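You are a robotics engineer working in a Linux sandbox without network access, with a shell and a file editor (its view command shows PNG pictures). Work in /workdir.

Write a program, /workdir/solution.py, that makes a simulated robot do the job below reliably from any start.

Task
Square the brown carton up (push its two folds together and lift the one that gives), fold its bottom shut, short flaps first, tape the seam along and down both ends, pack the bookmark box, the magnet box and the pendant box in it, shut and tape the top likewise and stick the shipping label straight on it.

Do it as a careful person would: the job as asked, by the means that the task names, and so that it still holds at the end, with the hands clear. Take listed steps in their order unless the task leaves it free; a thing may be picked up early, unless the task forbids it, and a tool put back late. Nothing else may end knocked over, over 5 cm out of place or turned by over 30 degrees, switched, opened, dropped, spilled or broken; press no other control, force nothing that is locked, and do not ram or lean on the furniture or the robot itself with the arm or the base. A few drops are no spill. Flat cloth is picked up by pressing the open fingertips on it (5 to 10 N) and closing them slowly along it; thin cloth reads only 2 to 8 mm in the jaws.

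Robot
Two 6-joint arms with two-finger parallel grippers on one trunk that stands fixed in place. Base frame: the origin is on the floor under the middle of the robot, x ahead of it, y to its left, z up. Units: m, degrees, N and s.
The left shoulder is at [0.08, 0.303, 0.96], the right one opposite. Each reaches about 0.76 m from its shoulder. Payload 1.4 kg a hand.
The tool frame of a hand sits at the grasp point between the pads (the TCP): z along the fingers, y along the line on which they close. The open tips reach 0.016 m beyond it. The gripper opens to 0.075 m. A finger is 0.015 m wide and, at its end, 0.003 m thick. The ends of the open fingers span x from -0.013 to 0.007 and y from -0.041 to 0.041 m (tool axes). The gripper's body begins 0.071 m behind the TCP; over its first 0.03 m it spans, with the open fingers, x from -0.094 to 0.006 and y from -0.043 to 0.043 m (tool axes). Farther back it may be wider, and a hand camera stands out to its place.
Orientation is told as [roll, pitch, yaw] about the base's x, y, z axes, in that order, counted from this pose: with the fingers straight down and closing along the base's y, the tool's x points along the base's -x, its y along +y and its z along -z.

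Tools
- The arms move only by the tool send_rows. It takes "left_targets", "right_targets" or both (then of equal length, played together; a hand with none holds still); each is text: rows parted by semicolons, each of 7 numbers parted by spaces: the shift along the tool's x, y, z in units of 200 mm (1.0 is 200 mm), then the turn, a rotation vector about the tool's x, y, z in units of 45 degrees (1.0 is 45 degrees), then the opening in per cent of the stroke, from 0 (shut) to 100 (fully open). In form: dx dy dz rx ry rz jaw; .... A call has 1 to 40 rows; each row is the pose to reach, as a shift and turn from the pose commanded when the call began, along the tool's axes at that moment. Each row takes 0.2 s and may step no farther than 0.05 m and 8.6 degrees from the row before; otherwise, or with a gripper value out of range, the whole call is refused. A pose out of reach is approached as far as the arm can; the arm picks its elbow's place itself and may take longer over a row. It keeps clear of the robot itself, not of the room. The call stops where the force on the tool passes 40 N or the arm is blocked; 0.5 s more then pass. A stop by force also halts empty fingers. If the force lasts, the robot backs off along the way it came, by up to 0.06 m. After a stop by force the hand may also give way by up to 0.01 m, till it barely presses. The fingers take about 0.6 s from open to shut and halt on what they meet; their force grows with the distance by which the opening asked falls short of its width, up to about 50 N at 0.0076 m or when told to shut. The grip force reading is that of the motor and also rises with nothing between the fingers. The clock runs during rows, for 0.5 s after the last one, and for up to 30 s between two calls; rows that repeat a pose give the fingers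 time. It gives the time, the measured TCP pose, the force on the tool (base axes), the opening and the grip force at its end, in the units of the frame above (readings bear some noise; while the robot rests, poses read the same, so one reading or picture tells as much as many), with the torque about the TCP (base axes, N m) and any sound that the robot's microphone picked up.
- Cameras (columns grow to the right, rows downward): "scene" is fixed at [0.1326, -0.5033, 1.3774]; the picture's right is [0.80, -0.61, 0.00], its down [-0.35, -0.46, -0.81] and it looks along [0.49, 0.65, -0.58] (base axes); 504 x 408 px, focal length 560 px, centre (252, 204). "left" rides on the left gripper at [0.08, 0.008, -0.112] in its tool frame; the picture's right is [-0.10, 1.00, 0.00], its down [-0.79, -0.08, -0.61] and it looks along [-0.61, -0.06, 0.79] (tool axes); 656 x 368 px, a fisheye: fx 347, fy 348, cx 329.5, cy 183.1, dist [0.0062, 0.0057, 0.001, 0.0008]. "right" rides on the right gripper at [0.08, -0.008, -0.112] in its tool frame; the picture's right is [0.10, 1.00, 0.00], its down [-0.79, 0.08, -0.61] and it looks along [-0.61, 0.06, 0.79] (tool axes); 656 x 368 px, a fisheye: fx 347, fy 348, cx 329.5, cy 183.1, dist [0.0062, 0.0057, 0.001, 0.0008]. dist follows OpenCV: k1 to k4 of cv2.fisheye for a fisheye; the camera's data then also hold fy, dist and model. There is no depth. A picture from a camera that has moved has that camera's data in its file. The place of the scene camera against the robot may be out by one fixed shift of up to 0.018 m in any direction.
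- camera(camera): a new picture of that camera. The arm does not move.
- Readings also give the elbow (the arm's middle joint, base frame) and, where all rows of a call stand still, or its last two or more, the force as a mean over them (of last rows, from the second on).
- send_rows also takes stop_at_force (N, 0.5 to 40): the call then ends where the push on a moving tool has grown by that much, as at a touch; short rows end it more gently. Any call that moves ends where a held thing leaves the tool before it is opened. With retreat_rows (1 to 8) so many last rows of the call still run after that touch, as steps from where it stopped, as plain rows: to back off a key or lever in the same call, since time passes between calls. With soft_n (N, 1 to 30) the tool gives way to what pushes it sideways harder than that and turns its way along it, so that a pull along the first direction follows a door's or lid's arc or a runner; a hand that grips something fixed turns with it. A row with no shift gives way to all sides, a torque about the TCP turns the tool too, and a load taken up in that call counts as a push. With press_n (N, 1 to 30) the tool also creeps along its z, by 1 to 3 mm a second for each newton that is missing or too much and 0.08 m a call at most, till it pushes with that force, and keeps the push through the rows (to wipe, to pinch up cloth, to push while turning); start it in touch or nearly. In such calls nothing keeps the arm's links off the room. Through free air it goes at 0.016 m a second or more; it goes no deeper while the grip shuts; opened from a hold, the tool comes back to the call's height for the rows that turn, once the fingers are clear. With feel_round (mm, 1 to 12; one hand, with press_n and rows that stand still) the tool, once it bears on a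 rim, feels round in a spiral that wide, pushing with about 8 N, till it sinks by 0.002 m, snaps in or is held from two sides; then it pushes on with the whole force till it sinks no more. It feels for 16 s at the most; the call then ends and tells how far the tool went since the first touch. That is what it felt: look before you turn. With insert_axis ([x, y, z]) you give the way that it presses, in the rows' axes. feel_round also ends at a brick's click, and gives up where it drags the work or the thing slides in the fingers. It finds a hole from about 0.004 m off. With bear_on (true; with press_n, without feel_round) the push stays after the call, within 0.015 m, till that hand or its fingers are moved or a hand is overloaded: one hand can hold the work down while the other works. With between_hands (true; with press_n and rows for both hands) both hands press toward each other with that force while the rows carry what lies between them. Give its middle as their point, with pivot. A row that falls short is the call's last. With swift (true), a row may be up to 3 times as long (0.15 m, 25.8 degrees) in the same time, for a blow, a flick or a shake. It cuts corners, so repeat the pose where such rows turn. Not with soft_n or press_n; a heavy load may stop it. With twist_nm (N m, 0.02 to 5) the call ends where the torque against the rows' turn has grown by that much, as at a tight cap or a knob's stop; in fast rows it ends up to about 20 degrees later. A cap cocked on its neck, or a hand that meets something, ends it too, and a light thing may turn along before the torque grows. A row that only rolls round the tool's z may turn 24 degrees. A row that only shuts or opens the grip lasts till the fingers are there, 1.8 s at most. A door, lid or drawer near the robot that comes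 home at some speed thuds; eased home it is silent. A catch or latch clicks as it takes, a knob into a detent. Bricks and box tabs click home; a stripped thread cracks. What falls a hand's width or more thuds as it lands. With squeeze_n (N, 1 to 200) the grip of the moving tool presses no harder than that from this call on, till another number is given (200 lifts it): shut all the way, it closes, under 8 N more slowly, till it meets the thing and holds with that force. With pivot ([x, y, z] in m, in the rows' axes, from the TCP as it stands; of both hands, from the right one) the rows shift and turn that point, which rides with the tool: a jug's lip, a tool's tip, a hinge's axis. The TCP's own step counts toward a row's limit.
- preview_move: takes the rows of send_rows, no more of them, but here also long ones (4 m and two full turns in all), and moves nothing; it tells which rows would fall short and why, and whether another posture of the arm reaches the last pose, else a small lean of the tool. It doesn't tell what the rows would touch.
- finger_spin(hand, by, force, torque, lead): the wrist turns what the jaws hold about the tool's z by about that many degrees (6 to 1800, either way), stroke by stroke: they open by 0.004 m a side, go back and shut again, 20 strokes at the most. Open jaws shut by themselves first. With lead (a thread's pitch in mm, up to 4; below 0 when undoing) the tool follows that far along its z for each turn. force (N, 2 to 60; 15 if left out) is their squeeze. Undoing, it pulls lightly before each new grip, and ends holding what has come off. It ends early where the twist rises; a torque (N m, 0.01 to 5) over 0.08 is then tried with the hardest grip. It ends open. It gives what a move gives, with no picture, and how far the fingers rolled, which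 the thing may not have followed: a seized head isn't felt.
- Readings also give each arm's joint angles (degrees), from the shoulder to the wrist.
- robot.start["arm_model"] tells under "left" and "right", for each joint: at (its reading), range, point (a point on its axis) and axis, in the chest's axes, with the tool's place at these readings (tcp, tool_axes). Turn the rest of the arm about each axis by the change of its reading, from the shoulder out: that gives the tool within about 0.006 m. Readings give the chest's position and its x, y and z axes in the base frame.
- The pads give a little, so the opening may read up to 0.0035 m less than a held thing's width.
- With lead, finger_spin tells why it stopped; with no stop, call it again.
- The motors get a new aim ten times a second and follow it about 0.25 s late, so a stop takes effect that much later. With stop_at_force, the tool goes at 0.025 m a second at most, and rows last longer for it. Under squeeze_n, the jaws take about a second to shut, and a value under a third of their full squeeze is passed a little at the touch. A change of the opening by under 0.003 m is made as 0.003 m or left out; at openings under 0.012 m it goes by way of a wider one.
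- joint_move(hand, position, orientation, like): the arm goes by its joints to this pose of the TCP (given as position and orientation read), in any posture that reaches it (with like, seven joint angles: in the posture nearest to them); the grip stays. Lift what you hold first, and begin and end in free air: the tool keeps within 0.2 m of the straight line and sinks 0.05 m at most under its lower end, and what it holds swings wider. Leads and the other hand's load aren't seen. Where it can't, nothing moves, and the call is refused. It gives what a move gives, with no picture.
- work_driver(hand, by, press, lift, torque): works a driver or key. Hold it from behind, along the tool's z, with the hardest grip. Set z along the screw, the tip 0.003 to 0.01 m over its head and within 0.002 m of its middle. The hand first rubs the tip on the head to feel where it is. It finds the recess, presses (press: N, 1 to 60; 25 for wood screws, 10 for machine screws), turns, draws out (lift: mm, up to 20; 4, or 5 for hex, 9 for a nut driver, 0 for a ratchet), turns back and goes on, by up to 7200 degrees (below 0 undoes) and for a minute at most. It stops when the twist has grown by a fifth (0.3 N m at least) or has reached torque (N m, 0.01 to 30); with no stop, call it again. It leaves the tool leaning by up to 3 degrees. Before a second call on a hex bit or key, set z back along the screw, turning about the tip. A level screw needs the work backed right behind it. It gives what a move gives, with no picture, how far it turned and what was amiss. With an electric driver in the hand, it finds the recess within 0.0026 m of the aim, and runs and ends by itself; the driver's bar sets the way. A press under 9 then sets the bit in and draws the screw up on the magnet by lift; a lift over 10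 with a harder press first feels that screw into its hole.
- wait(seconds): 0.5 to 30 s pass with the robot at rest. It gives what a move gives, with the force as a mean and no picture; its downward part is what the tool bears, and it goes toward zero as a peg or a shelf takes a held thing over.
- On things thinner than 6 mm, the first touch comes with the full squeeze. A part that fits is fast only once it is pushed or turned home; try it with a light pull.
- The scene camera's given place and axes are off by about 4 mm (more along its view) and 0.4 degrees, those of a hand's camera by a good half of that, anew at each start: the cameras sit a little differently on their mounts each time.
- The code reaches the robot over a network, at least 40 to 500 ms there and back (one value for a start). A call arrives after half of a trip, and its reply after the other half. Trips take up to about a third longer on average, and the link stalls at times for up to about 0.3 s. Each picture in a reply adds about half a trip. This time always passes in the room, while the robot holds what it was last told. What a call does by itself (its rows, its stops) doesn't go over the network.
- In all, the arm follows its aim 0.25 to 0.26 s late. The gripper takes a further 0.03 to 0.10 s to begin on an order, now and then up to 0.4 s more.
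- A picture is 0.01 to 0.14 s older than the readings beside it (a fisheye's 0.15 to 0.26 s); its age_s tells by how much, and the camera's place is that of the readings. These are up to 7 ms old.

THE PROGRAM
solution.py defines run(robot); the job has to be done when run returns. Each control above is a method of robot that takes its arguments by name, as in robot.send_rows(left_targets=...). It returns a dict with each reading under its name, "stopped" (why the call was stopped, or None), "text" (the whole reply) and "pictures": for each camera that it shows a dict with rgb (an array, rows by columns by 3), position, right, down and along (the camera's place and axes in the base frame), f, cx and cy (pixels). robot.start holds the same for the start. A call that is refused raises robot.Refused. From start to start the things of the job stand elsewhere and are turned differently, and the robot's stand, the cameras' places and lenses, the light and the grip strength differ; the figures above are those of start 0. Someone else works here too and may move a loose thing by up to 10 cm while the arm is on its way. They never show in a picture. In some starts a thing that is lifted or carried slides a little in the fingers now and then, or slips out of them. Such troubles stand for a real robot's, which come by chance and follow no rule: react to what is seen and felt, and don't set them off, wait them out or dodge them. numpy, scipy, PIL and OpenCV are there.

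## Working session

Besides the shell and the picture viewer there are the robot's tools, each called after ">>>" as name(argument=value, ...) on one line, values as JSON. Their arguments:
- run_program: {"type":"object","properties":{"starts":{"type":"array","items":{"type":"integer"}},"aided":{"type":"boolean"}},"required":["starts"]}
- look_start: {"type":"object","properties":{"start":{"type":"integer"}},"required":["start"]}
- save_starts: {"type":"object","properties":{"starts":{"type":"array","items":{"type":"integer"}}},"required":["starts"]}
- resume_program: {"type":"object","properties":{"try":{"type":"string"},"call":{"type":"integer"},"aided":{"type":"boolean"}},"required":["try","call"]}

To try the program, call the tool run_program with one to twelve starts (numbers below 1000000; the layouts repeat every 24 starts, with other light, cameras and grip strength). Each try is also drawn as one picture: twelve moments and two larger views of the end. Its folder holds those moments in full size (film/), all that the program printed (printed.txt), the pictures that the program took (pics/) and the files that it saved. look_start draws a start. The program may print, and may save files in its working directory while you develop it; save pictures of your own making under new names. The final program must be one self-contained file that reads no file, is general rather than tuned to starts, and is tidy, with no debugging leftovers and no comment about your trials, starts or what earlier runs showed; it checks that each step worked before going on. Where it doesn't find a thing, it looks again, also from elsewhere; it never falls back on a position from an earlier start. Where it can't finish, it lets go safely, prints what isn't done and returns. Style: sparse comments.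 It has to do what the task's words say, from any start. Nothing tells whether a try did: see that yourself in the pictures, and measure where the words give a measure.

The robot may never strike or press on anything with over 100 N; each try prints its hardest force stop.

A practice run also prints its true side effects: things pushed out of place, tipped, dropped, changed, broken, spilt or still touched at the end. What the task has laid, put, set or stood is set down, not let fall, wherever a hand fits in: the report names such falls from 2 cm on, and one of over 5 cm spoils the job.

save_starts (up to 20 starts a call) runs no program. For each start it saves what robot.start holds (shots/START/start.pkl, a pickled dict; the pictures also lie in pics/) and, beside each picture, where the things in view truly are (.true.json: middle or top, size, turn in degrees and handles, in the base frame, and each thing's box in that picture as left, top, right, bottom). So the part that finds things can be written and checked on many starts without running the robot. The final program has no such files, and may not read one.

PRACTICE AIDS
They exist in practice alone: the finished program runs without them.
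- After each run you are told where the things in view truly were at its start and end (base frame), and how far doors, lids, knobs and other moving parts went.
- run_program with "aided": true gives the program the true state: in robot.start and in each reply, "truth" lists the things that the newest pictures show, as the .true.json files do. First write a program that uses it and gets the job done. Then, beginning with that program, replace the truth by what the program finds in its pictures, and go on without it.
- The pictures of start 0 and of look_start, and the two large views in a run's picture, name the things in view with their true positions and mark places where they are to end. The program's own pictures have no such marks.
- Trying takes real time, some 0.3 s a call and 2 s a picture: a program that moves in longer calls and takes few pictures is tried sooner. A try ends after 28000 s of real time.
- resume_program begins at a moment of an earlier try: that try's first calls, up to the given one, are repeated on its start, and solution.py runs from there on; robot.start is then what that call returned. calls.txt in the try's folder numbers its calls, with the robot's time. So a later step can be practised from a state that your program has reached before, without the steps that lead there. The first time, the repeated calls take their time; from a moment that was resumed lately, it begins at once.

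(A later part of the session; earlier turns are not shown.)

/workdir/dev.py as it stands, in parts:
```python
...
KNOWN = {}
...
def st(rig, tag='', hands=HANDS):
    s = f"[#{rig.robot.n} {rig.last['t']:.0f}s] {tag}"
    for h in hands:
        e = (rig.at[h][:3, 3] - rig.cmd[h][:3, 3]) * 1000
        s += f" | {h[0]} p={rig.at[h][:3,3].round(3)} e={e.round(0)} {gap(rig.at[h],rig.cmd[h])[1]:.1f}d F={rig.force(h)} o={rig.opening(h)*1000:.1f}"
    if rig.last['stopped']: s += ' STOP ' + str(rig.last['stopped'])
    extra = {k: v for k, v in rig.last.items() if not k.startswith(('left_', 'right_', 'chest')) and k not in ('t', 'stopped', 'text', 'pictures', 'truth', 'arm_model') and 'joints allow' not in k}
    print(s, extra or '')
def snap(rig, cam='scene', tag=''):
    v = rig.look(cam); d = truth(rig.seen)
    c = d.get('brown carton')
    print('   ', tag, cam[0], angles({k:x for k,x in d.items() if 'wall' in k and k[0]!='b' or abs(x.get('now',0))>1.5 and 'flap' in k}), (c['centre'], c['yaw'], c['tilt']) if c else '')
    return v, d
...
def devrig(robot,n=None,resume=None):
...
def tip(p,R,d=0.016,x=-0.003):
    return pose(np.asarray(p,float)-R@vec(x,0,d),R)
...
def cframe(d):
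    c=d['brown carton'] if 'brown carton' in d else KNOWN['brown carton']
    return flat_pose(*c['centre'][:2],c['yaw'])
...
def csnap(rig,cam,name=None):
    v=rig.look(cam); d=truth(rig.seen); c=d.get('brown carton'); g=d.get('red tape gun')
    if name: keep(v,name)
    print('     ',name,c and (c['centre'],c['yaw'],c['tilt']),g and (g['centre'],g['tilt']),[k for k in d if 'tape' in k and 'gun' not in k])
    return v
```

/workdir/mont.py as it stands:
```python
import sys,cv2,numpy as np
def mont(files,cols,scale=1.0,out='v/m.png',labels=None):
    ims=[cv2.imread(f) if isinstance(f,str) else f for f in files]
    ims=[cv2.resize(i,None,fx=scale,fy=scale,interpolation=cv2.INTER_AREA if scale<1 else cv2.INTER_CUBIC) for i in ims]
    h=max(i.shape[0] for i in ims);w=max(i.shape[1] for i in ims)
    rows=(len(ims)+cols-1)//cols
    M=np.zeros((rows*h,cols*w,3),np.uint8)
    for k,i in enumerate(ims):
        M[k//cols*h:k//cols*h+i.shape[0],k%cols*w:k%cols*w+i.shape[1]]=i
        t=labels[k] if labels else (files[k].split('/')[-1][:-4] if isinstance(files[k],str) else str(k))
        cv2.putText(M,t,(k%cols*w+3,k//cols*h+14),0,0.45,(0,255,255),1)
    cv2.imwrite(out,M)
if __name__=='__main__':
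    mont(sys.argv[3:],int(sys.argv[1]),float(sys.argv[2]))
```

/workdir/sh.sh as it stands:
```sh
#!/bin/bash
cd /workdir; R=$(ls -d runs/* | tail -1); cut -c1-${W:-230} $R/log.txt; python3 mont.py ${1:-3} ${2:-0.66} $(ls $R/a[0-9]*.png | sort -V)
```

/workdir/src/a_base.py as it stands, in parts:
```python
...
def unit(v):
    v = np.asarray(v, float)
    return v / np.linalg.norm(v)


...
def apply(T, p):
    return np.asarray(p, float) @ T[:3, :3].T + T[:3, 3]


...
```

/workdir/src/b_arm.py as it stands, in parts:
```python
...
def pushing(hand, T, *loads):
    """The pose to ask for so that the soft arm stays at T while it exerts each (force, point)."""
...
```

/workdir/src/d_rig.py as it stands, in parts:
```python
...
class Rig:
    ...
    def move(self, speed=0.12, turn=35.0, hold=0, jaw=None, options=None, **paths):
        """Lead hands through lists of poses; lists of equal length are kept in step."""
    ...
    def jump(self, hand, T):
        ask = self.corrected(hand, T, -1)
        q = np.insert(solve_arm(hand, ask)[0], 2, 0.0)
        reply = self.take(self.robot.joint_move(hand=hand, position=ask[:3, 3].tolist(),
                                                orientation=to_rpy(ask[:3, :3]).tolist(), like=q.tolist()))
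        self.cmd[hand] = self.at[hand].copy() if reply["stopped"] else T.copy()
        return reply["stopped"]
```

```bash
cd /workdir && ./sh.sh 4 0.6
```

```text
[#34] press 5 20 roller=[ 0.46  -0.268  0.745] gx=[-0.05 -0.08 -1.  ] F=[-2.2 -0.3 18.3] o=21.9  []
[#35] end roller=[ 0.451 -0.194  0.748] gx=[-0.03 -0.16 -0.99] F=[-0.4 -1.6 16.4] o=21.9  []
      a0 ([0.435, -0.055, 0.746], -90.0, 2) ([0.469, -0.218, 0.912], 88) []
[#37] up roller=[ 0.462 -0.171  0.794] gx=[ 0.02 -0.08 -1.  ] F=[-0.8 -0.6  0. ] o=21.9  []
      a1 ([0.435, -0.055, 0.742], -90.0, 0) ([0.472, -0.204, 0.947], 90) []
[#40] press 30 16 roller=[ 0.496 -0.269  0.749] gx=[ 0.04 -0.48 -0.87] F=[-1.4  0.  15.1] o=21.9  []
[#41] end roller=[ 0.479 -0.186  0.753] gx=[ 0.04 -0.53 -0.85] F=[-0.3 -2.1 13.3] o=21.9  []
      a2 ([0.435, -0.055, 0.746], -90.0, 2) ([0.488, -0.147, 0.911], 87) []
[#43] up roller=[ 0.491 -0.171  0.792] gx=[ 0.08 -0.49 -0.87] F=[ 0.   1.  -1.4] o=21.9  []
      a3 ([0.435, -0.055, 0.742], -90.0, 0) ([0.49, -0.136, 0.946], 89) []
[#46] press -25 16 roller=[ 0.525 -0.275  0.744] gx=[-0.12  0.38 -0.92] F=[-1.1 -0.9 13.1] o=21.9  []
[#47] end roller=[ 0.517 -0.185  0.746] gx=[-0.09  0.37 -0.92] F=[-1.4 -1.6 12.1] o=21.9  []
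      a4 ([0.435, -0.055, 0.746], -90.0, 2) ([0.543, -0.282, 0.873], 88) []
[#49] up roller=[ 0.521 -0.171  0.793] gx=[-0.07  0.41 -0.91] F=[ 0.8  0.4 -1.1] o=21.9  []
      a5 ([0.435, -0.055, 0.742], -90.0, 0) ([0.544, -0.272, 0.909], 89) []
[#52] press 5 16 roller=[ 0.449 -0.174  0.75 ] gx=[-0.03 -0.1  -0.99] F=[-0.3 -0.5 14.5] o=21.9  []
[#53] end roller=[ 0.461 -0.26   0.748] gx=[-0.05 -0.05 -1.  ] F=[-1.1  1.1 13.5] o=21.9  []
      a6 ([0.435, -0.055, 0.746], -90.0, 2) ([0.483, -0.292, 0.905], 87) []
[#55] up roller=[ 0.479 -0.27   0.795] gx=[ 0.02 -0.09 -1.  ] F=[-0.8 -0.3  0.9] o=21.9  []
      a7 ([0.435, -0.055, 0.742], -90.0, 0) ([0.488, -0.298, 0.948], 90) []
[#58] press 44 16 roller=[ 0.499 -0.267  0.75 ] gx=[ 0.09 -0.67 -0.74] F=[ 0.6 -0.3 11.7] o=21.9  []
[#59] end roller=[ 0.471 -0.194  0.752] gx=[-0.01 -0.64 -0.77] F=[  3.9 -14.9  16.1] o=21.9  []
      a8 ([0.435, -0.055, 0.746], -90.0, 2) ([0.479, -0.141, 0.904], 90) []
[#61] up roller=[ 0.482 -0.19   0.792] gx=[ 0.05 -0.68 -0.73] F=[ 1.1 -7.  -1.3] o=21.9  []
      a9 ([0.435, -0.055, 0.742], -90.0, 0) ([0.482, -0.125, 0.935], 90) []
```

View /workdir/v/m.png

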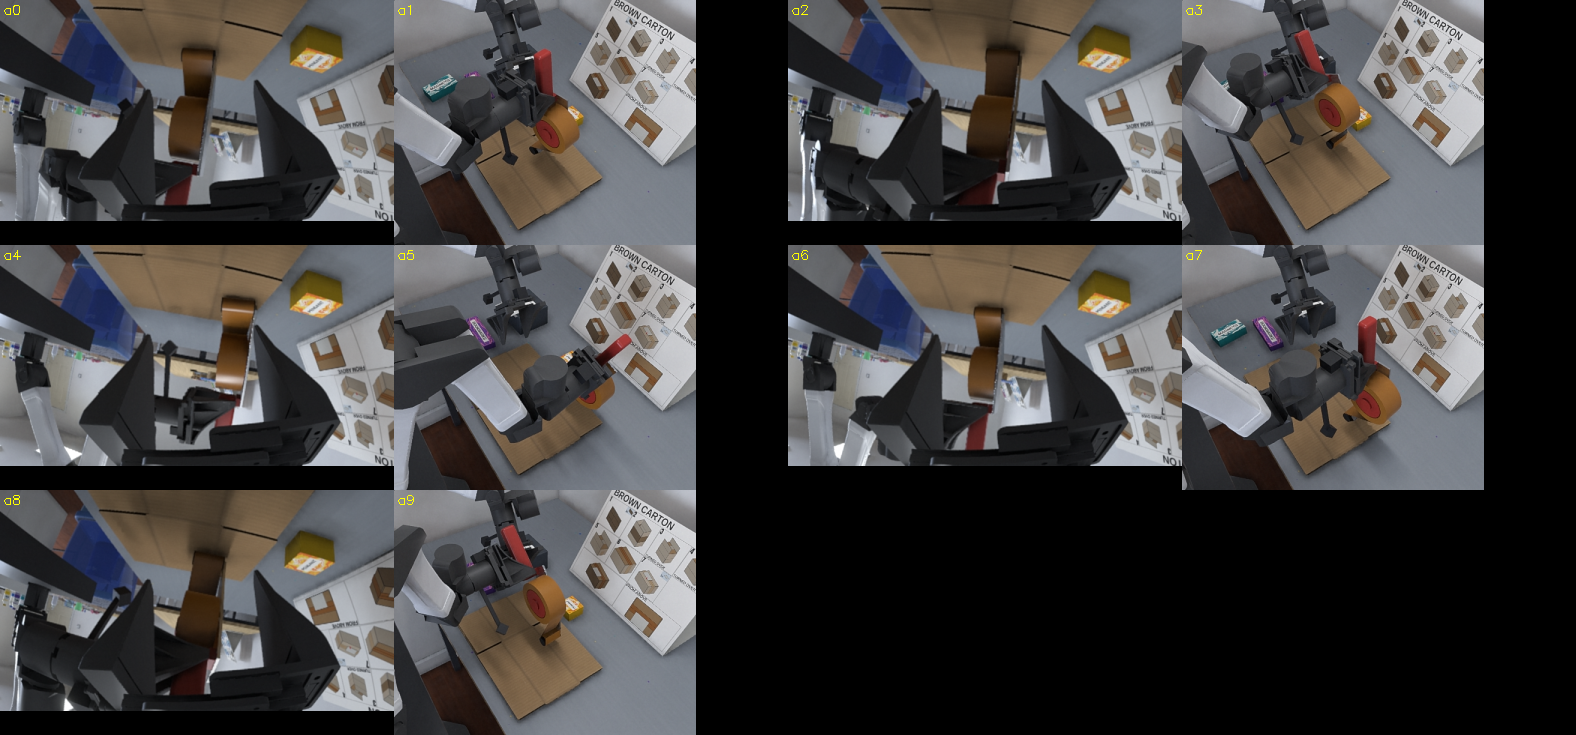

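```bash
cd /workdir
cat > solution.py <<'EOF'
import sys; sys.path.insert(0,'/workdir')
from dev import *
def run(robot):
    rig=devrig(robot,11)
    C=cframe(KNOWN); u,v=C[:3,0],C[:3,1]
    RL=lambda t:aim(-EZ*cos(t)+u*sin(t),-v); RR=lambda t:aim(-EZ*cos(t)-u*sin(t),-v)
    L=lambda a,z,t=30:tip(apply(C,(a,0,z)),RL(t))
    Rr=lambda a,z,t=0,d=0.016:tip(apply(C,(a,0,z)),RR(t),d)
    rig.jump('right',Rr(0.274,0.07)); rig.jump('left',L(-0.122,0.07))
    rig.move(left=L(-0.12,0.0),right=Rr(0.274,0.002),jaw=0)
    def go(th,F,tl=30,tr=0,d=0.016):
        a,z=0.15*cos(th),0.15*(sin(th)-sin(2)); s=0.15-a
        w=unit(u*(0.22+a)+EZ*z)
        return pushing('left',L(-0.111+s,-0.001,tl),u*F*np.dot(w,u)),pushing('right',Rr(0.113+a+s,0.002+z,tr,d),-w*F)
    for seq in ([(2,2),(2,12)],[(10,14)],[(10,25)],[(10,30)],[(14,24),(20,16),(30,10)],[(40,7),(50,5),(60,4)],[(70,3),(80,3),(90,3,35)]):
        P=[go(*s) for s in seq]
        rig.move(left=[p[0] for p in P],right=[p[1] for p in P],speed=0.06,hold=2)
        st(rig,str(seq[-1])); snap(rig,'left')
    csnap(rig,'scene','a0')
    def corner(th,F,t=-45,lift=0):
        p=apply(C,(0.2615+0.15*cos(th)+0.003,0,0.004+0.15*sin(th)+0.003+lift))
        dirn=unit(-EZ*cos(max(0,115-th))-u*sin(max(0,115-th)))
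        return pushing('right',tip(p,RR(t),0.003),(dirn*F,p))
    rig.move(right=corner(90,4),hold=2,speed=0.03); st(rig,'tilted'); snap(rig,'left'); csnap(rig,'scene','a1')
    rig.move(right=corner(98,6),hold=2,speed=0.03); st(rig,'press'); snap(rig,'left')
    rig.move(left=[L(-0.03,0.02,35),L(-0.12,0.13,35)],hold=2); st(rig,'left away'); snap(rig,'left'); csnap(rig,'scene','a2')
    for k,top in enumerate((120,150)):
        rig.move(right=[corner(t,5) for t in range(100,top+1,10)],speed=0.05,hold=2); st(rig,f'over {top}',['right']); snap(rig,'scene'); csnap(rig,'scene',f'a{3+2*k}')
        rig.move(right=[corner(t,3) for t in range(top,89,-10)],speed=0.05,hold=2); st(rig,f'back 90',['right']); snap(rig,'scene')
        rig.move(right=[corner(t,0,lift=0.004) for t in range(80,49,-10)],speed=0.05,hold=2); st(rig,f'back 50',['right']); snap(rig,'scene'); csnap(rig,'scene',f'a{4+2*k}')
        if k==0: rig.move(right=[corner(t,6) for t in range(60,91,10)],speed=0.05,hold=2); snap(rig,'scene')
EOF
```

```text
(no output)
```

>>> run_program(starts=[11], aided=true)

```text
start 11: the program ran to its end; ended at 53 s after 44 calls; force stops 0; side effects: none; picture: runs/016_start11/film.png
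truly, at the start (base frame, m): brown carton middle [0.435, -0.055, 0.742], turned -90.0 degrees; bookmark box middle [0.45, 0.175, 0.751], turned -93.0 degrees; brown carton inside top [0.39, -0.055, 0.818], turned -90.0 degrees; magnet box middle [0.344, 0.24, 0.755], turned 9.0 degrees; pendant box middle [0.613, -0.103, 0.757], turned 92.0 degrees; shipping label middle [0.585, 0.16, 0.815], turned -90.0 degrees; brown carton back bottom flap middle [0.346, -0.205, 0.751], turned to 0.0 degrees (shut 90.0, open 0.0); brown carton front bottom flap middle [0.346, -0.055, 0.742], turned to 0.0 degrees (shut 90.0, open 0.0); brown carton right bottom flap middle [0.35, -0.24, 0.744], turned to -0.0 degrees (shut 90.0, open 0.0); brown carton left bottom flap middle [0.35, -0.02, 0.748], turned to 0.0 degrees (shut 90.0, open 0.0); brown carton back wall middle [0.435, -0.205, 0.751], turned to 178.0 degrees (shut 90.0, open 0.0); brown carton right wall middle [0.435, -0.24, 0.744], turned to 2.0 degrees (shut 90.0, open 0.0); brown carton left wall middle [0.435, -0.02, 0.748], turned to 2.0 degrees (shut 90.0, open 0.0); brown carton back top flap middle [0.524, -0.205, 0.751], turned to 0.0 degrees (shut 90.0, open 0.0); label feeder middle [0.611, 0.16, 0.777], turned -90.0 degrees; brown carton front top flap middle [0.524, -0.055, 0.742], turned to 0.0 degrees (shut 90.0, open 0.0)
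truly, at the end (base frame, m): brown carton middle [0.433, -0.104, 0.742], turned -91.0 degrees; bookmark box middle [0.45, 0.175, 0.751], turned -93.0 degrees; brown carton inside top [0.388, -0.104, 0.818], turned -91.0 degrees; magnet box middle [0.344, 0.24, 0.755], turned 9.0 degrees; pendant box middle [0.613, -0.103, 0.757], turned 92.0 degrees; shipping label middle [0.585, 0.16, 0.815], turned -90.0 degrees; red tape gun middle [0.483, -0.466, 0.769], turned 2.0 degrees; brown carton right wall middle [0.43, -0.289, 0.744], turned to 2.0 degrees (shut 90.0, open 0.0); brown carton back wall middle [0.431, -0.254, 0.751], turned to 178.0 degrees (shut 90.0, open 0.0); brown carton left wall middle [0.433, -0.069, 0.748], turned to 2.0 degrees (shut 90.0, open 0.0); brown carton right bottom flap middle [0.346, -0.288, 0.744], turned to -0.0 degrees (shut 90.0, open 0.0); brown carton back top flap middle [0.52, -0.255, 0.751], turned to 0.0 degrees (shut 90.0, open 0.0); brown carton left bottom flap middle [0.349, -0.068, 0.748], turned to 0.0 degrees (shut 90.0, open 0.0); brown carton left top flap middle [0.518, -0.07, 0.748], turned to 0.0 degrees (shut 90.0, open 0.0); brown carton back bottom flap middle [0.342, -0.253, 0.751], turned to 0.0 degrees (shut 90.0, open 0.0); label feeder middle [0.611, 0.16, 0.777], turned -90.0 degrees
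truly, parts that move: brown carton back bottom flap turns from 90 (shut) to 0 (open) degrees: 0 at the start, 0 to 0 on the way, 0 at the end; brown carton front bottom flap turns from 90 (shut) to 0 (open) degrees: 0 at the start, 0 to 0 on the way, 0 at the end; brown carton right bottom flap turns from 90 (shut) to 0 (open) degrees: -0 at the start, -0 to -0 on the way, -0 at the end; brown carton left bottom flap turns from 90 (shut) to 0 (open) degrees: 0 at the start, 0 to 0 on the way, 0 at the end; brown carton back wall turns from 90 (shut) to 0 (open) degrees: 178 at the start, 178 to 178 on the way, 178 at the end; brown carton right wall turns from 90 (shut) to 0 (open) degrees: 2 at the start, 2 to 2 on the way, 2 at the end; brown carton left wall turns from 90 (shut) to 0 (open) degrees: 2 at the start, 2 to 2 on the way, 2 at the end; brown carton back top flap turns from 90 (shut) to 0 (open) degrees: 0 at the start, 0 to 0 on the way, 0 at the end
```

```bash
cd /workdir && W=200 ./sh.sh 4 0.7
```

```text
[#4 5s] (2, 12) | l p=[0.433 0.061 0.771] e=[-3. 22.  3.] 8.9d F=[-15.4  16.8  30.4] o=0.0 | r p=[ 0.43  -0.287  0.76 ] e=[-0. -1. -0.] 0.4d F=[1.2 0.1 0. ] o=0.0 
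     l lW=2 rW=2 ([0.438, -0.02, 0.742], -91.0, 0)
[#6 7s] (10, 14) | l p=[0.434 0.058 0.772] e=[-2. 26.  2.] 10.3d F=[-14.5  18.4  30.2] o=0.0 | r p=[ 0.43  -0.282  0.779] e=[-0. -1. -2.] 0.3d F=[ 0.6 -0.6 -2.2] o=0.0 
     l lW=2 rW=2 ([0.438, -0.018, 0.742], -91.0, 0)
[#8 9s] (10, 25) | l p=[0.437 0.013 0.784] e=[-1.  2. -2.] 1.0d F=[1.  0.3 0.1] o=0.0 | r p=[ 0.429 -0.254  0.786] e=[ 0. -1. -0.] 0.2d F=[ 0.9  0.3 -0.8] o=0.0 
     l lW=2 rW=2 ([0.438, -0.018, 0.742], -91.0, 0)
[#10 10s] (10, 30) | l p=[0.437 0.004 0.791] e=[-1.  2. -2.] 0.8d F=[ 1.9 -0.5 -1.2] o=0.0 | r p=[ 0.427 -0.241  0.79 ] e=[-0. -1. -1.] 0.5d F=[-0.6 -0.3  0.1] o=0.0 
     l lW=2 rW=2 ([0.438, -0.018, 0.742], -91.0, 0)
[#12 13s] (30, 10) | l p=[0.436 0.022 0.767] e=[ 0. -1.  2.] 0.5d F=[-2.3  1.4  1.1] o=0.0 | r p=[ 0.431 -0.291  0.826] e=[-1.  1. -2.] 0.6d F=[-0.9  0.1 -1.2] o=0.0 
     l lW=2 rW=2 ([0.438, -0.018, 0.742], -91.0, 0)
[#14 15s] (60, 4) | l p=[ 0.434 -0.021  0.762] e=[ 0. -1.  4.] 0.8d F=[-1.8  2.2  3.1] o=0.0 | r p=[ 0.432 -0.307  0.88 ] e=[-0.  1. -2.] 0.5d F=[ 0.7  0.1 -1.8] o=0.0 
     l lW=2 rW=2 ([0.436, -0.042, 0.742], -91.0, 0)
[#16 18s] (90, 3, 35) | l p=[ 0.434 -0.091  0.761] e=[ 1. -0.  6.] 0.7d F=[-0.8  2.1  4.5] o=0.0 | r p=[ 0.433 -0.31   0.9  ] e=[ 0.  1. -1.] 0.4d F=[ 0.4  0.8 -1.4] o=0.0 
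     l lW=2 rW=2 ([0.434, -0.107, 0.742], -91.0, 0)
      a0 ([0.434, -0.107, 0.742], -91.0, 0) None []
[#19 20s] tilted | l p=[ 0.434 -0.091  0.761] e=[ 1. -0.  6.] 0.8d F=[-1.8  1.8  4.1] o=0.0 | r p=[ 0.435 -0.309  0.891] e=[0. 0. 0.] 0.4d F=[-0.5 -1.   0.9] o=0.0 
     l lW=2 rW=2 ([0.434, -0.107, 0.742], -91.0, 0)
      a1 ([0.434, -0.107, 0.742], -91.0, 0) None []
[#22 23s] press | l p=[ 0.434 -0.091  0.761] e=[ 1. -0.  6.] 0.8d F=[-1.8  2.8  4.1] o=0.0 | r p=[ 0.436 -0.287  0.886] e=[ 0. -1.  1.] 0.5d F=[-2.  -1.8  0.3] o=0.0 
     l lW=2 rW=2 ([0.434, -0.107, 0.742], -91.0, 0)
[#24 26s] left away | l p=[0.433 0.075 0.88 ] e=[ 1.  0. -3.] 0.5d F=[ 0.2  0.4 -0.7] o=0.0 | r p=[ 0.436 -0.287  0.886] e=[ 0. -1.  1.] 0.5d F=[-2.3 -1.2  0.2] o=0.0 
     l lW=2 rW=2 ([0.433, -0.104, 0.742], -91.0, 0)
      a2 ([0.433, -0.104, 0.742], -91.0, 0) ([0.483, -0.466, 0.769], 0) []
[#27 29s] over 120 | r p=[ 0.436 -0.236  0.87 ] e=[ 1. -1.  1.] 0.5d F=[-1.7 -0.7  1.1] o=0.0 
     s lW=2 rW=2 ([0.433, -0.104, 0.742], -91.0, 0)
      a3 ([0.433, -0.104, 0.742], -91.0, 0) None []
[#30 32s] back 90 | r p=[ 0.433 -0.311  0.891] e=[-1.  1. -2.] 0.3d F=[ 2.9  1.3 -0.7] o=0.0 
     s lW=2 rW=2 ([0.433, -0.104, 0.742], -91.0, 0)
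[#32 35s] back 50 | r p=[ 0.431 -0.412  0.867] e=[-1.  1. -1.] 0.3d F=[ 1.4  0.3 -0.6] o=0.0 
     s lW=2 rW=2 ([0.433, -0.104, 0.742], -91.0, 0)
      a4 ([0.433, -0.104, 0.742], -91.0, 0) ([0.483, -0.466, 0.769], 0) []
     s lW=2 rW=2 ([0.433, -0.104, 0.742], -91.0, 0)
[#37 44s] over 150 | r p=[ 0.437 -0.181  0.814] e=[ 1. -0.  1.] 0.4d F=[-3.9 -2.4  0.8] o=0.0 
     s lW=2 rW=2 ([0.433, -0.104, 0.742], -91.0, 0)
      a5 ([0.433, -0.104, 0.742], -91.0, 0) None []
[#40 48s] back 90 | r p=[ 0.433 -0.31   0.89 ] e=[-1.  1. -2.] 0.5d F=[ 2.3  1.9 -0.1] o=0.0 
     s lW=2 rW=2 ([0.433, -0.104, 0.742], -91.0, 0)
[#42 52s] back 50 | r p=[ 0.432 -0.413  0.869] e=[0. 1. 1.] 0.4d F=[1.  0.9 1. ] o=0.0 
     s lW=2 rW=2 ([0.433, -0.104, 0.742], -91.0, 0)
      a6 ([0.433, -0.104, 0.742], -91.0, 0) ([0.483, -0.466, 0.769], 0) []
```

View /workdir/v/m.png

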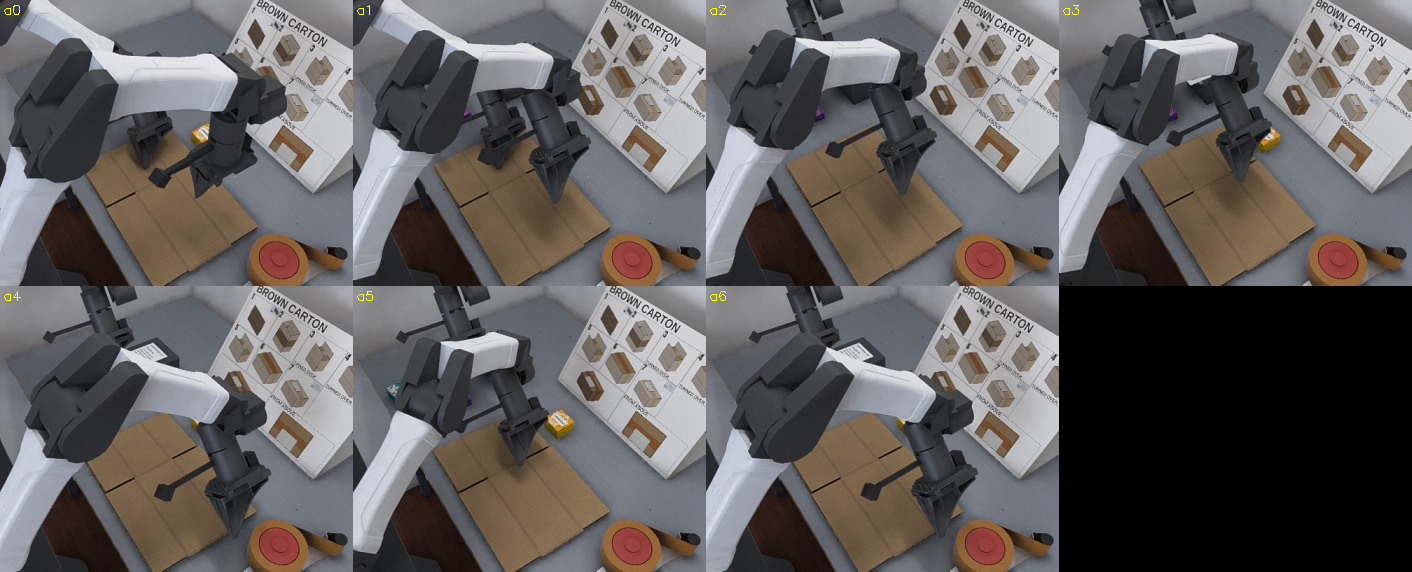

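```bash
cd /workdir && ls runs/016_start11/pics | head -12; python3 mont.py 2 1.0 runs/016_start11/film/01_*.png runs/016_start11/film/02_*.png runs/016_start11/pics/006_left.png runs/016_start11/pics/000_left.png
```

```text
000_left.json
000_left.png
000_right.json
000_right.png
000_scene.json
000_scene.png
006_left.json
006_left.png
008_left.json
008_left.png
010_left.json
010_left.png
```

View /workdir/v/m.png

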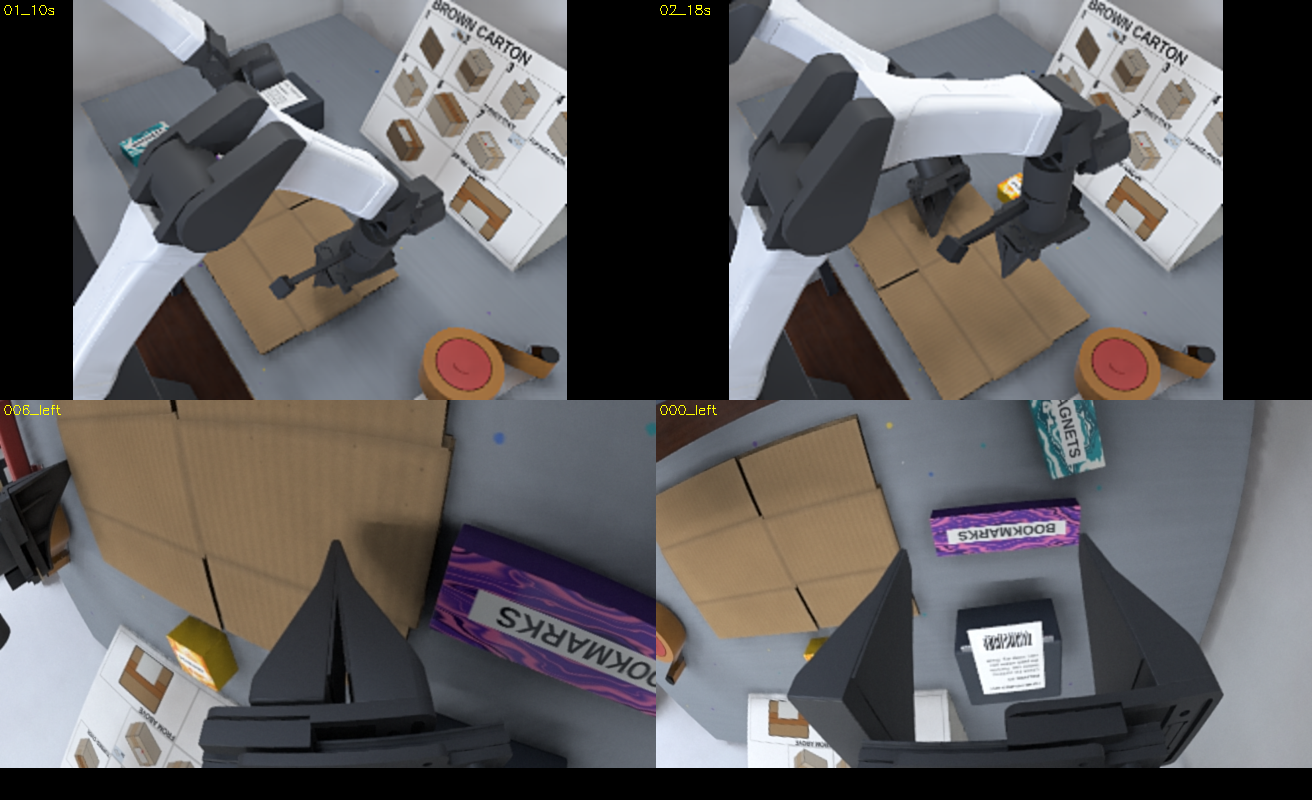

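```bash
cd /workdir
sed -i 's/devrig(robot,11)/devrig(robot,1)/' solution.py
```

```text
(no output)
```

>>> run_program(starts=[1], aided=true)

```text
start 1: the program ran to its end; ended at 51 s after 44 calls; force stops 2, the hardest at 48 N; side effects: none; picture: runs/017_start1/film.png
truly, at the start (base frame, m): brown carton middle [0.359, -0.075, 0.742], turned -83.0 degrees; bookmark box middle [0.398, 0.344, 0.751], turned 74.0 degrees; brown carton inside top [0.315, -0.081, 0.818], turned -83.0 degrees; magnet box middle [0.403, 0.149, 0.755], turned -177.0 degrees; pendant box middle [0.579, -0.071, 0.757], turned 59.0 degrees; shipping label middle [0.54, 0.128, 0.815], turned -110.0 degrees; brown carton left bottom flap middle [0.27, -0.051, 0.748], turned to 0.0 degrees (shut 90.0, open 0.0); brown carton left wall middle [0.354, -0.04, 0.748], turned to 2.0 degrees (shut 90.0, open 0.0); brown carton front bottom flap middle [0.271, -0.087, 0.742], turned to 0.0 degrees (shut 90.0, open 0.0); brown carton back wall middle [0.378, -0.224, 0.751], turned to 178.0 degrees (shut 90.0, open 0.0); brown carton back bottom flap middle [0.29, -0.235, 0.751], turned to 0.0 degrees (shut 90.0, open 0.0); brown carton left top flap middle [0.439, -0.03, 0.748], turned to 0.0 degrees (shut 90.0, open 0.0); brown carton front top flap middle [0.447, -0.064, 0.742], turned to 0.0 degrees (shut 90.0, open 0.0); brown carton right bottom flap middle [0.298, -0.27, 0.744], turned to -0.0 degrees (shut 90.0, open 0.0); brown carton right wall middle [0.383, -0.259, 0.744], turned to 2.0 degrees (shut 90.0, open 0.0); brown carton back top flap middle [0.466, -0.212, 0.751], turned to 0.0 degrees (shut 90.0, open 0.0)
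truly, at the end (base frame, m): brown carton middle [0.366, -0.148, 0.742], turned -81.0 degrees; bookmark box middle [0.398, 0.344, 0.751], turned 74.0 degrees; brown carton inside top [0.322, -0.155, 0.818], turned -81.0 degrees; magnet box middle [0.403, 0.149, 0.755], turned -177.0 degrees; pendant box middle [0.579, -0.071, 0.757], turned 59.0 degrees; shipping label middle [0.54, 0.128, 0.815], turned -110.0 degrees; red tape gun middle [0.443, -0.448, 0.769], turned -11.0 degrees; brown carton right wall middle [0.395, -0.33, 0.754], turned to 9.1 degrees (shut 90.0, open 0.0); brown carton right bottom flap middle [0.311, -0.343, 0.754], turned to -0.1 degrees (shut 90.0, open 0.0); brown carton back wall middle [0.39, -0.294, 0.769], turned to 170.9 degrees (shut 90.0, open 0.0); brown carton back bottom flap middle [0.302, -0.308, 0.769], turned to -0.0 degrees (shut 90.0, open 0.0); brown carton back top flap middle [0.477, -0.28, 0.769], turned to 0.0 degrees (shut 90.0, open 0.0); brown carton left wall middle [0.36, -0.112, 0.757], turned to 9.1 degrees (shut 90.0, open 0.0); brown carton left top flap middle [0.444, -0.098, 0.757], turned to 0.1 degrees (shut 90.0, open 0.0); brown carton left bottom flap middle [0.277, -0.125, 0.757], turned to 0.1 degrees (shut 90.0, open 0.0); brown carton front top flap middle [0.454, -0.134, 0.742], turned to 0.0 degrees (shut 90.0, open 0.0)
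truly, parts that move: brown carton left bottom flap turns from 90 (shut) to 0 (open) degrees: 0 at the start, 0 to 0.1 on the way, 0.1 at the end; brown carton left wall turns from 90 (shut) to 0 (open) degrees: 2 at the start, 2 to 28.7 on the way, 9.1 at the end; brown carton front bottom flap turns from 90 (shut) to 0 (open) degrees: 0 at the start, 0 to 0 on the way, 0 at the end; brown carton back wall turns from 90 (shut) to 0 (open) degrees: 178 at the start, 151.3 to 178 on the way, 170.9 at the end; brown carton back bottom flap turns from 90 (shut) to 0 (open) degrees: 0 at the start, 0 to 0 on the way, -0 at the end; brown carton left top flap turns from 90 (shut) to 0 (open) degrees: 0 at the start, 0 to 0.1 on the way, 0.1 at the end; brown carton front top flap turns from 90 (shut) to 0 (open) degrees: 0 at the start, 0 to 0 on the way, 0 at the end; brown carton right bottom flap turns from 90 (shut) to 0 (open) degrees: -0 at the start, -0.1 to -0 on the way, -0.1 at the end
```

```bash
cd /workdir && W=200 ./sh.sh 4 0.6 | tail -28
```

```text
[#16 17s] (90, 3, 35) | l p=[0.345 0.012 0.754] e=[0. 0. 0.] 0.0d F=[2.1 2.8 8.8] o=0.0 | r p=[ 0.39  -0.342  0.88 ] e=[0. 0. 0.] 0.0d F=[ 0.2 -1.2  1.2] o=0.0 STOP stopped in row 5 (left hand): the f
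     l lW=22 rW=22 ([0.364, -0.105, 0.764], -83.0, 12)
      a0 ([0.364, -0.105, 0.764], -83.0, 12) None []
[#19 19s] tilted | l p=[0.345 0.012 0.754] e=[ 0. -0.  0.] 0.1d F=[1.7 4.4 7.9] o=0.0 | r p=[ 0.387 -0.327  0.891] e=[-2.  2.  0.] 1.0d F=[-1.  -1.1  0.6] o=0.0 {'stops so far': '2, the hardest at 48 
     l lW=4 rW=4 ([0.364, -0.108, 0.742], -83.0, 0)
      a1 ([0.364, -0.108, 0.742], -83.0, 0) None []
[#22 22s] press | l p=[0.345 0.012 0.754] e=[ 0. -0.  0.] 0.1d F=[2.6 4.  6.5] o=0.0 | r p=[ 0.387 -0.303  0.886] e=[-0.  2. -0.] 0.5d F=[-2.  -0.7  0.3] o=0.0 {'stops so far': '2, the hardest at 48 N
     l lW=4 rW=4 ([0.364, -0.108, 0.742], -83.0, 0)
[#24 25s] left away | l p=[0.338 0.05  0.881] e=[-2. -3. -2.] 1.3d F=[ 1.5 -0.5 -0.6] o=0.0 | r p=[ 0.387 -0.303  0.886] e=[-0.  2. -0.] 0.5d F=[-1.6 -0.9  0. ] o=0.0 {'stops so far': '2, the hardest 
     l lW=9 rW=9 ([0.366, -0.148, 0.742], -81.0, 0)
      a2 ([0.366, -0.148, 0.742], -81.0, 0) ([0.443, -0.448, 0.769], 0) []
[#27 27s] over 120 | r p=[ 0.38  -0.251  0.871] e=[-1.  3.  1.] 1.1d F=[-2.1 -1.3  0. ] o=0.0 {'stops so far': '2, the hardest at 48 N'}
     s lW=9 rW=9 ([0.366, -0.148, 0.742], -81.0, 0)
      a3 ([0.366, -0.148, 0.742], -81.0, 0) None []
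[#30 30s] back 90 | r p=[ 0.386 -0.326  0.892] e=[-3.  5. -2.] 1.3d F=[ 1.1  0.7 -0.5] o=0.0 {'stops so far': '2, the hardest at 48 N'}
     s lW=9 rW=9 ([0.366, -0.148, 0.742], -81.0, 0)
[#32 34s] back 50 | r p=[ 0.398 -0.428  0.866] e=[-2.  3. -2.] 1.0d F=[0.1 0.2 0.1] o=0.0 {'stops so far': '2, the hardest at 48 N'}
     s lW=9 rW=9 ([0.366, -0.148, 0.742], -81.0, 0)
      a4 ([0.366, -0.148, 0.742], -81.0, 0) ([0.443, -0.448, 0.769], 0) []
     s lW=9 rW=9 ([0.366, -0.148, 0.742], -81.0, 0)
[#37 42s] over 150 | r p=[ 0.374 -0.195  0.817] e=[-1.  4.  2.] 0.9d F=[-1.7 -0.7  0.9] o=0.0 {'stops so far': '2, the hardest at 48 N'}
     s lW=9 rW=9 ([0.366, -0.148, 0.742], -81.0, 0)
      a5 ([0.366, -0.148, 0.742], -81.0, 0) None []
[#40 47s] back 90 | r p=[ 0.385 -0.327  0.892] e=[-4.  4. -1.] 1.3d F=[ 2.1 -0.2  0. ] o=0.0 {'stops so far': '2, the hardest at 48 N'}
     s lW=9 rW=9 ([0.366, -0.148, 0.742], -81.0, 0)
[#42 51s] back 50 | r p=[ 0.398 -0.429  0.867] e=[-2.  2. -1.] 0.8d F=[ 0.5  0.4 -0.3] o=0.0 {'stops so far': '2, the hardest at 48 N'}
     s lW=9 rW=9 ([0.366, -0.148, 0.742], -81.0, 0)
      a6 ([0.366, -0.148, 0.742], -81.0, 0) ([0.443, -0.448, 0.769], 0) []
```

View /workdir/v/m.png

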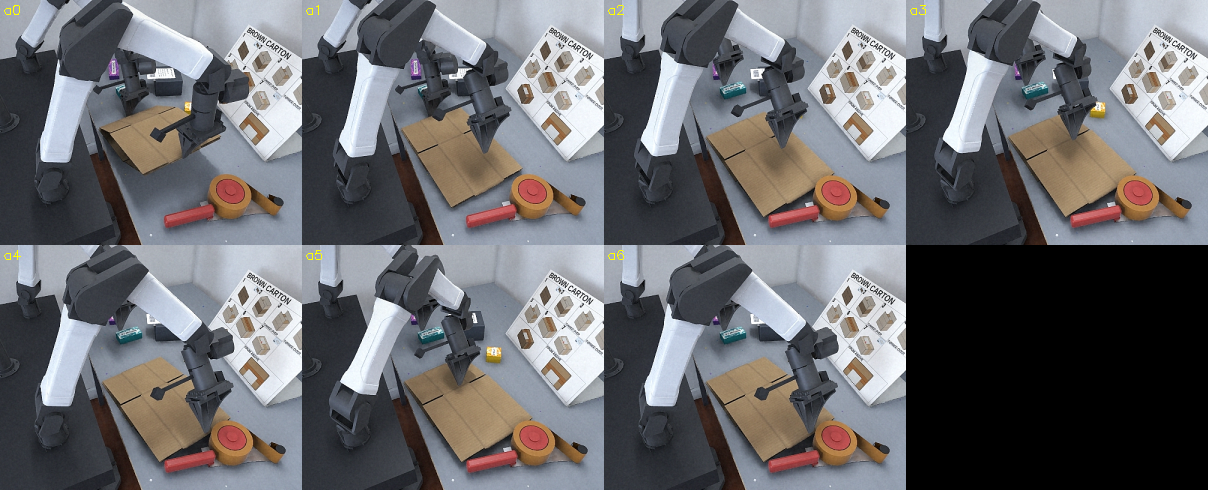

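```bash
cd /workdir
python3 - <<'EOF'
s=open('solution.py').read()
s=s.replace("def go(th,F,tl=30,tr=0,d=0.016):","def go(th,F,tl=30,s=0,zl=-0.001,tr=0,d=0.016):").replace("; s=0.15-a\n","\n").replace("L(-0.111+s,-0.001,tl)","L(-0.111+s,zl,tl)")
s=s.replace("[(70,3),(80,3),(90,3,35)]):","[(70,3),(80,3),(88,3,35)],[(88,3,35,0,0.008),(88,3,35,0.1,0.008)]):")
s=s.replace("(0.2615+0.15*cos(th)","(0.2115+0.15*cos(th)").replace("L(-0.03,0.02,35),L(-0.12,0.13,35)","L(-0.06,0.02,35),L(-0.14,0.13,35)")
s=s.replace("st(rig,str(seq[-1])); snap(rig,'left')","st(rig,str(seq[-1]),[]); snap(rig,'left')\n        if rig.last['stopped']: return")
open('solution.py','w').write(s)
EOF
```

```text
(no output)
```

>>> run_program(starts=[1], aided=true)

```text
start 1: the program ran to its end; ended at 56 s after 46 calls; force stops 0; side effects: none; picture: runs/018_start1/film.png
truly, at the start (base frame, m): brown carton middle [0.359, -0.075, 0.742], turned -83.0 degrees; bookmark box middle [0.398, 0.344, 0.751], turned 74.0 degrees; brown carton inside top [0.315, -0.081, 0.818], turned -83.0 degrees; magnet box middle [0.403, 0.149, 0.755], turned -177.0 degrees; pendant box middle [0.579, -0.071, 0.757], turned 59.0 degrees; shipping label middle [0.54, 0.128, 0.815], turned -110.0 degrees; brown carton left bottom flap middle [0.27, -0.051, 0.748], turned to 0.0 degrees (shut 90.0, open 0.0); brown carton left wall middle [0.354, -0.04, 0.748], turned to 2.0 degrees (shut 90.0, open 0.0); brown carton front bottom flap middle [0.271, -0.087, 0.742], turned to 0.0 degrees (shut 90.0, open 0.0); brown carton back wall middle [0.378, -0.224, 0.751], turned to 178.0 degrees (shut 90.0, open 0.0); brown carton back bottom flap middle [0.29, -0.235, 0.751], turned to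 0.0 degrees (shut 90.0, open 0.0); brown carton left top flap middle [0.439, -0.03, 0.748], turned to 0.0 degrees (shut 90.0, open 0.0); brown carton front top flap middle [0.447, -0.064, 0.742], turned to 0.0 degrees (shut 90.0, open 0.0); brown carton right bottom flap middle [0.298, -0.27, 0.744], turned to -0.0 degrees (shut 90.0, open 0.0); brown carton right wall middle [0.383, -0.259, 0.744], turned to 2.0 degrees (shut 90.0, open 0.0); brown carton back top flap middle [0.466, -0.212, 0.751], turned to 0.0 degrees (shut 90.0, open 0.0)
truly, at the end (base frame, m): bookmark box middle [0.398, 0.344, 0.751], turned 74.0 degrees; brown carton inside top [0.297, 0.081, 0.818], turned -83.0 degrees; magnet box middle [0.402, 0.232, 0.755], turned -175.0 degrees; pendant box middle [0.579, -0.071, 0.757], turned 59.0 degrees; shipping label middle [0.54, 0.128, 0.815], turned -110.0 degrees; brown carton back wall middle [0.355, -0.028, 0.841], turned to 140.6 degrees (shut 90.0, open 0.0); brown carton left wall middle [0.335, 0.139, 0.793], turned to 39.4 degrees (shut 90.0, open 0.0); brown carton back bottom flap middle [0.267, -0.039, 0.841], turned to 0.0 degrees (shut 90.0, open 0.0); brown carton left bottom flap middle [0.251, 0.129, 0.793], turned to -0.0 degrees (shut 90.0, open 0.0); red tape gun middle [0.442, -0.443, 0.769], turned -9.0 degrees; brown carton back top flap middle [0.443, -0.018, 0.841], turned to 0.0 degrees (shut 90.0, open 0.0); brown carton left top flap middle [0.419, 0.149, 0.792], turned to 1.4 degrees (shut 90.0, open 0.0); brown carton front bottom flap middle [0.253, 0.076, 0.742], turned to 0.0 degrees (shut 90.0, open 0.0); brown carton right wall middle [0.361, -0.081, 0.79], turned to 39.4 degrees (shut 90.0, open 0.0);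 brown carton right bottom flap middle [0.277, -0.091, 0.79], turned to -0.0 degrees (shut 90.0, open 0.0); brown carton right top flap middle [0.446, -0.071, 0.79], turned to -0.0 degrees (shut 90.0, open 0.0)
truly, parts that move: brown carton left bottom flap turns from 90 (shut) to 0 (open) degrees: 0 at the start, 0 to 0 on the way, -0 at the end; brown carton left wall turns from 90 (shut) to 0 (open) degrees: 2 at the start, 2 to 124.3 on the way, 39.4 at the end; brown carton front bottom flap turns from 90 (shut) to 0 (open) degrees: 0 at the start, 0 to 0 on the way, 0 at the end; brown carton back wall turns from 90 (shut) to 0 (open) degrees: 178 at the start, 55.7 to 178 on the way, 140.6 at the end; brown carton back bottom flap turns from 90 (shut) to 0 (open) degrees: 0 at the start, 0 to 0 on the way, 0 at the end; brown carton left top flap turns from 90 (shut) to 0 (open) degrees: 0 at the start, 0 to 2.3 on the way, 1.4 at the end; brown carton front top flap turns from 90 (shut) to 0 (open) degrees: 0 at the start, 0 to 0 on the way, 0 at the end; brown carton right bottom flap turns from 90 (shut) to 0 (open) degrees: -0 at the start, -0 to -0 on the way, -0 at the end
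```

```bash
cd /workdir && W=170 ./sh.sh 4 0.6 | grep -v '^      a'
```

```text
[#4 6s] (2, 12) 
     l lW=2 rW=2 ([0.359, -0.076, 0.742], -83.0, 0)
[#6 7s] (10, 14) 
     l lW=2 rW=2 ([0.36, -0.077, 0.747], -82.0, 3)
[#8 9s] (10, 25) 
     l lW=9 rW=9 ([0.36, -0.078, 0.742], -83.0, 0)
[#10 11s] (10, 30) 
     l lW=10 rW=10 ([0.36, -0.078, 0.742], -82.0, 0)
[#12 13s] (30, 10) 
     l lW=30 rW=30 ([0.36, -0.078, 0.742], -82.0, 0)
[#14 15s] (60, 4) 
     l lW=59 rW=59 ([0.36, -0.078, 0.742], -83.0, 0)
[#16 18s] (88, 3, 35) 
     l lW=91 rW=91 ([0.36, -0.078, 0.743], -83.0, 1)
[#18 21s] (88, 3, 35, 0.1, 0.008) 
     l lW=96 rW=96 ([0.374, -0.18, 0.748], -84.0, 2)
[#21 24s] tilted | l p=[ 0.356 -0.057  0.761] e=[-1.  4. -4.] 1.6d F=[-0.8  2.  -0.6] o=0.0 | r p=[ 0.381 -0.286  0.9  ] e=[-2. -8.  9.] 2.8d F=[-1.9 -1.7  4.5] o=0.0 
     l lW=94 rW=94 ([0.374, -0.18, 0.747], -84.0, 3)
[#24 26s] press | l p=[ 0.356 -0.057  0.761] e=[-1.  4. -4.] 1.6d F=[-1.   2.5 -0.4] o=0.0 | r p=[ 0.379 -0.265  0.898] e=[ -3. -11.  12.] 4.6d F=[-0.6 -1.   5.5] o=0.0 
     l lt=2 lW=103 rW=103 ([0.374, -0.18, 0.747], -84.0, 3)
[#26 29s] left away | l p=[0.338 0.074 0.883] e=[ 0.  1. -0.] 0.6d F=[ 0.4 -0.5 -0.5] o=0.0 | r p=[ 0.379 -0.265  0.898] e=[ -3. -11.  12.] 4.6d F=[-0.5 -0.2  6. ] o=0.0 
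     l lW=100 rW=100 ([0.374, -0.18, 0.742], -84.0, 0)
[#29 32s] over 120 | r p=[ 0.372 -0.209  0.874] e=[-3. -5.  5.] 1.9d F=[-3.2 -1.1  2.3] o=0.0 
     s lW=124 rW=124 ([0.373, -0.179, 0.742], -84.0, 0)
[#32 35s] back 90 | r p=[ 0.381 -0.287  0.898] e=[-2. -7.  5.] 2.6d F=[1.4 0.2 4.2] o=0.0 
     s lW=93 rW=93 ([0.373, -0.179, 0.742], -84.0, 0)
[#34 38s] back 50 | r p=[ 0.394 -0.383  0.87 ] e=[ 0. -1.  2.] 0.5d F=[-0.9 -1.2  1. ] o=0.0 
     s lW=58 rW=58 
     s lW=66 rW=66 ([0.364, -0.108, 0.742], -82.0, 0)
[#39 47s] over 150 | r p=[ 0.368 -0.155  0.819] e=[-1. -6.  5.] 1.9d F=[-1.9 -2.   2.1] o=0.0 
     s lW=30 rW=30 
[#42 52s] back 90 | r p=[ 0.382 -0.281  0.892] e=[-1. -1. -0.] 0.4d F=[2.3 1.3 0.5] o=0.0 
     s lW=39 rW=39 
[#44 55s] back 50 | r p=[ 0.393 -0.381  0.868] e=[-1.  0.  0.] 0.4d F=[-0.1 -0.6  0.4] o=0.0 
     s lW=39 rW=39 
```

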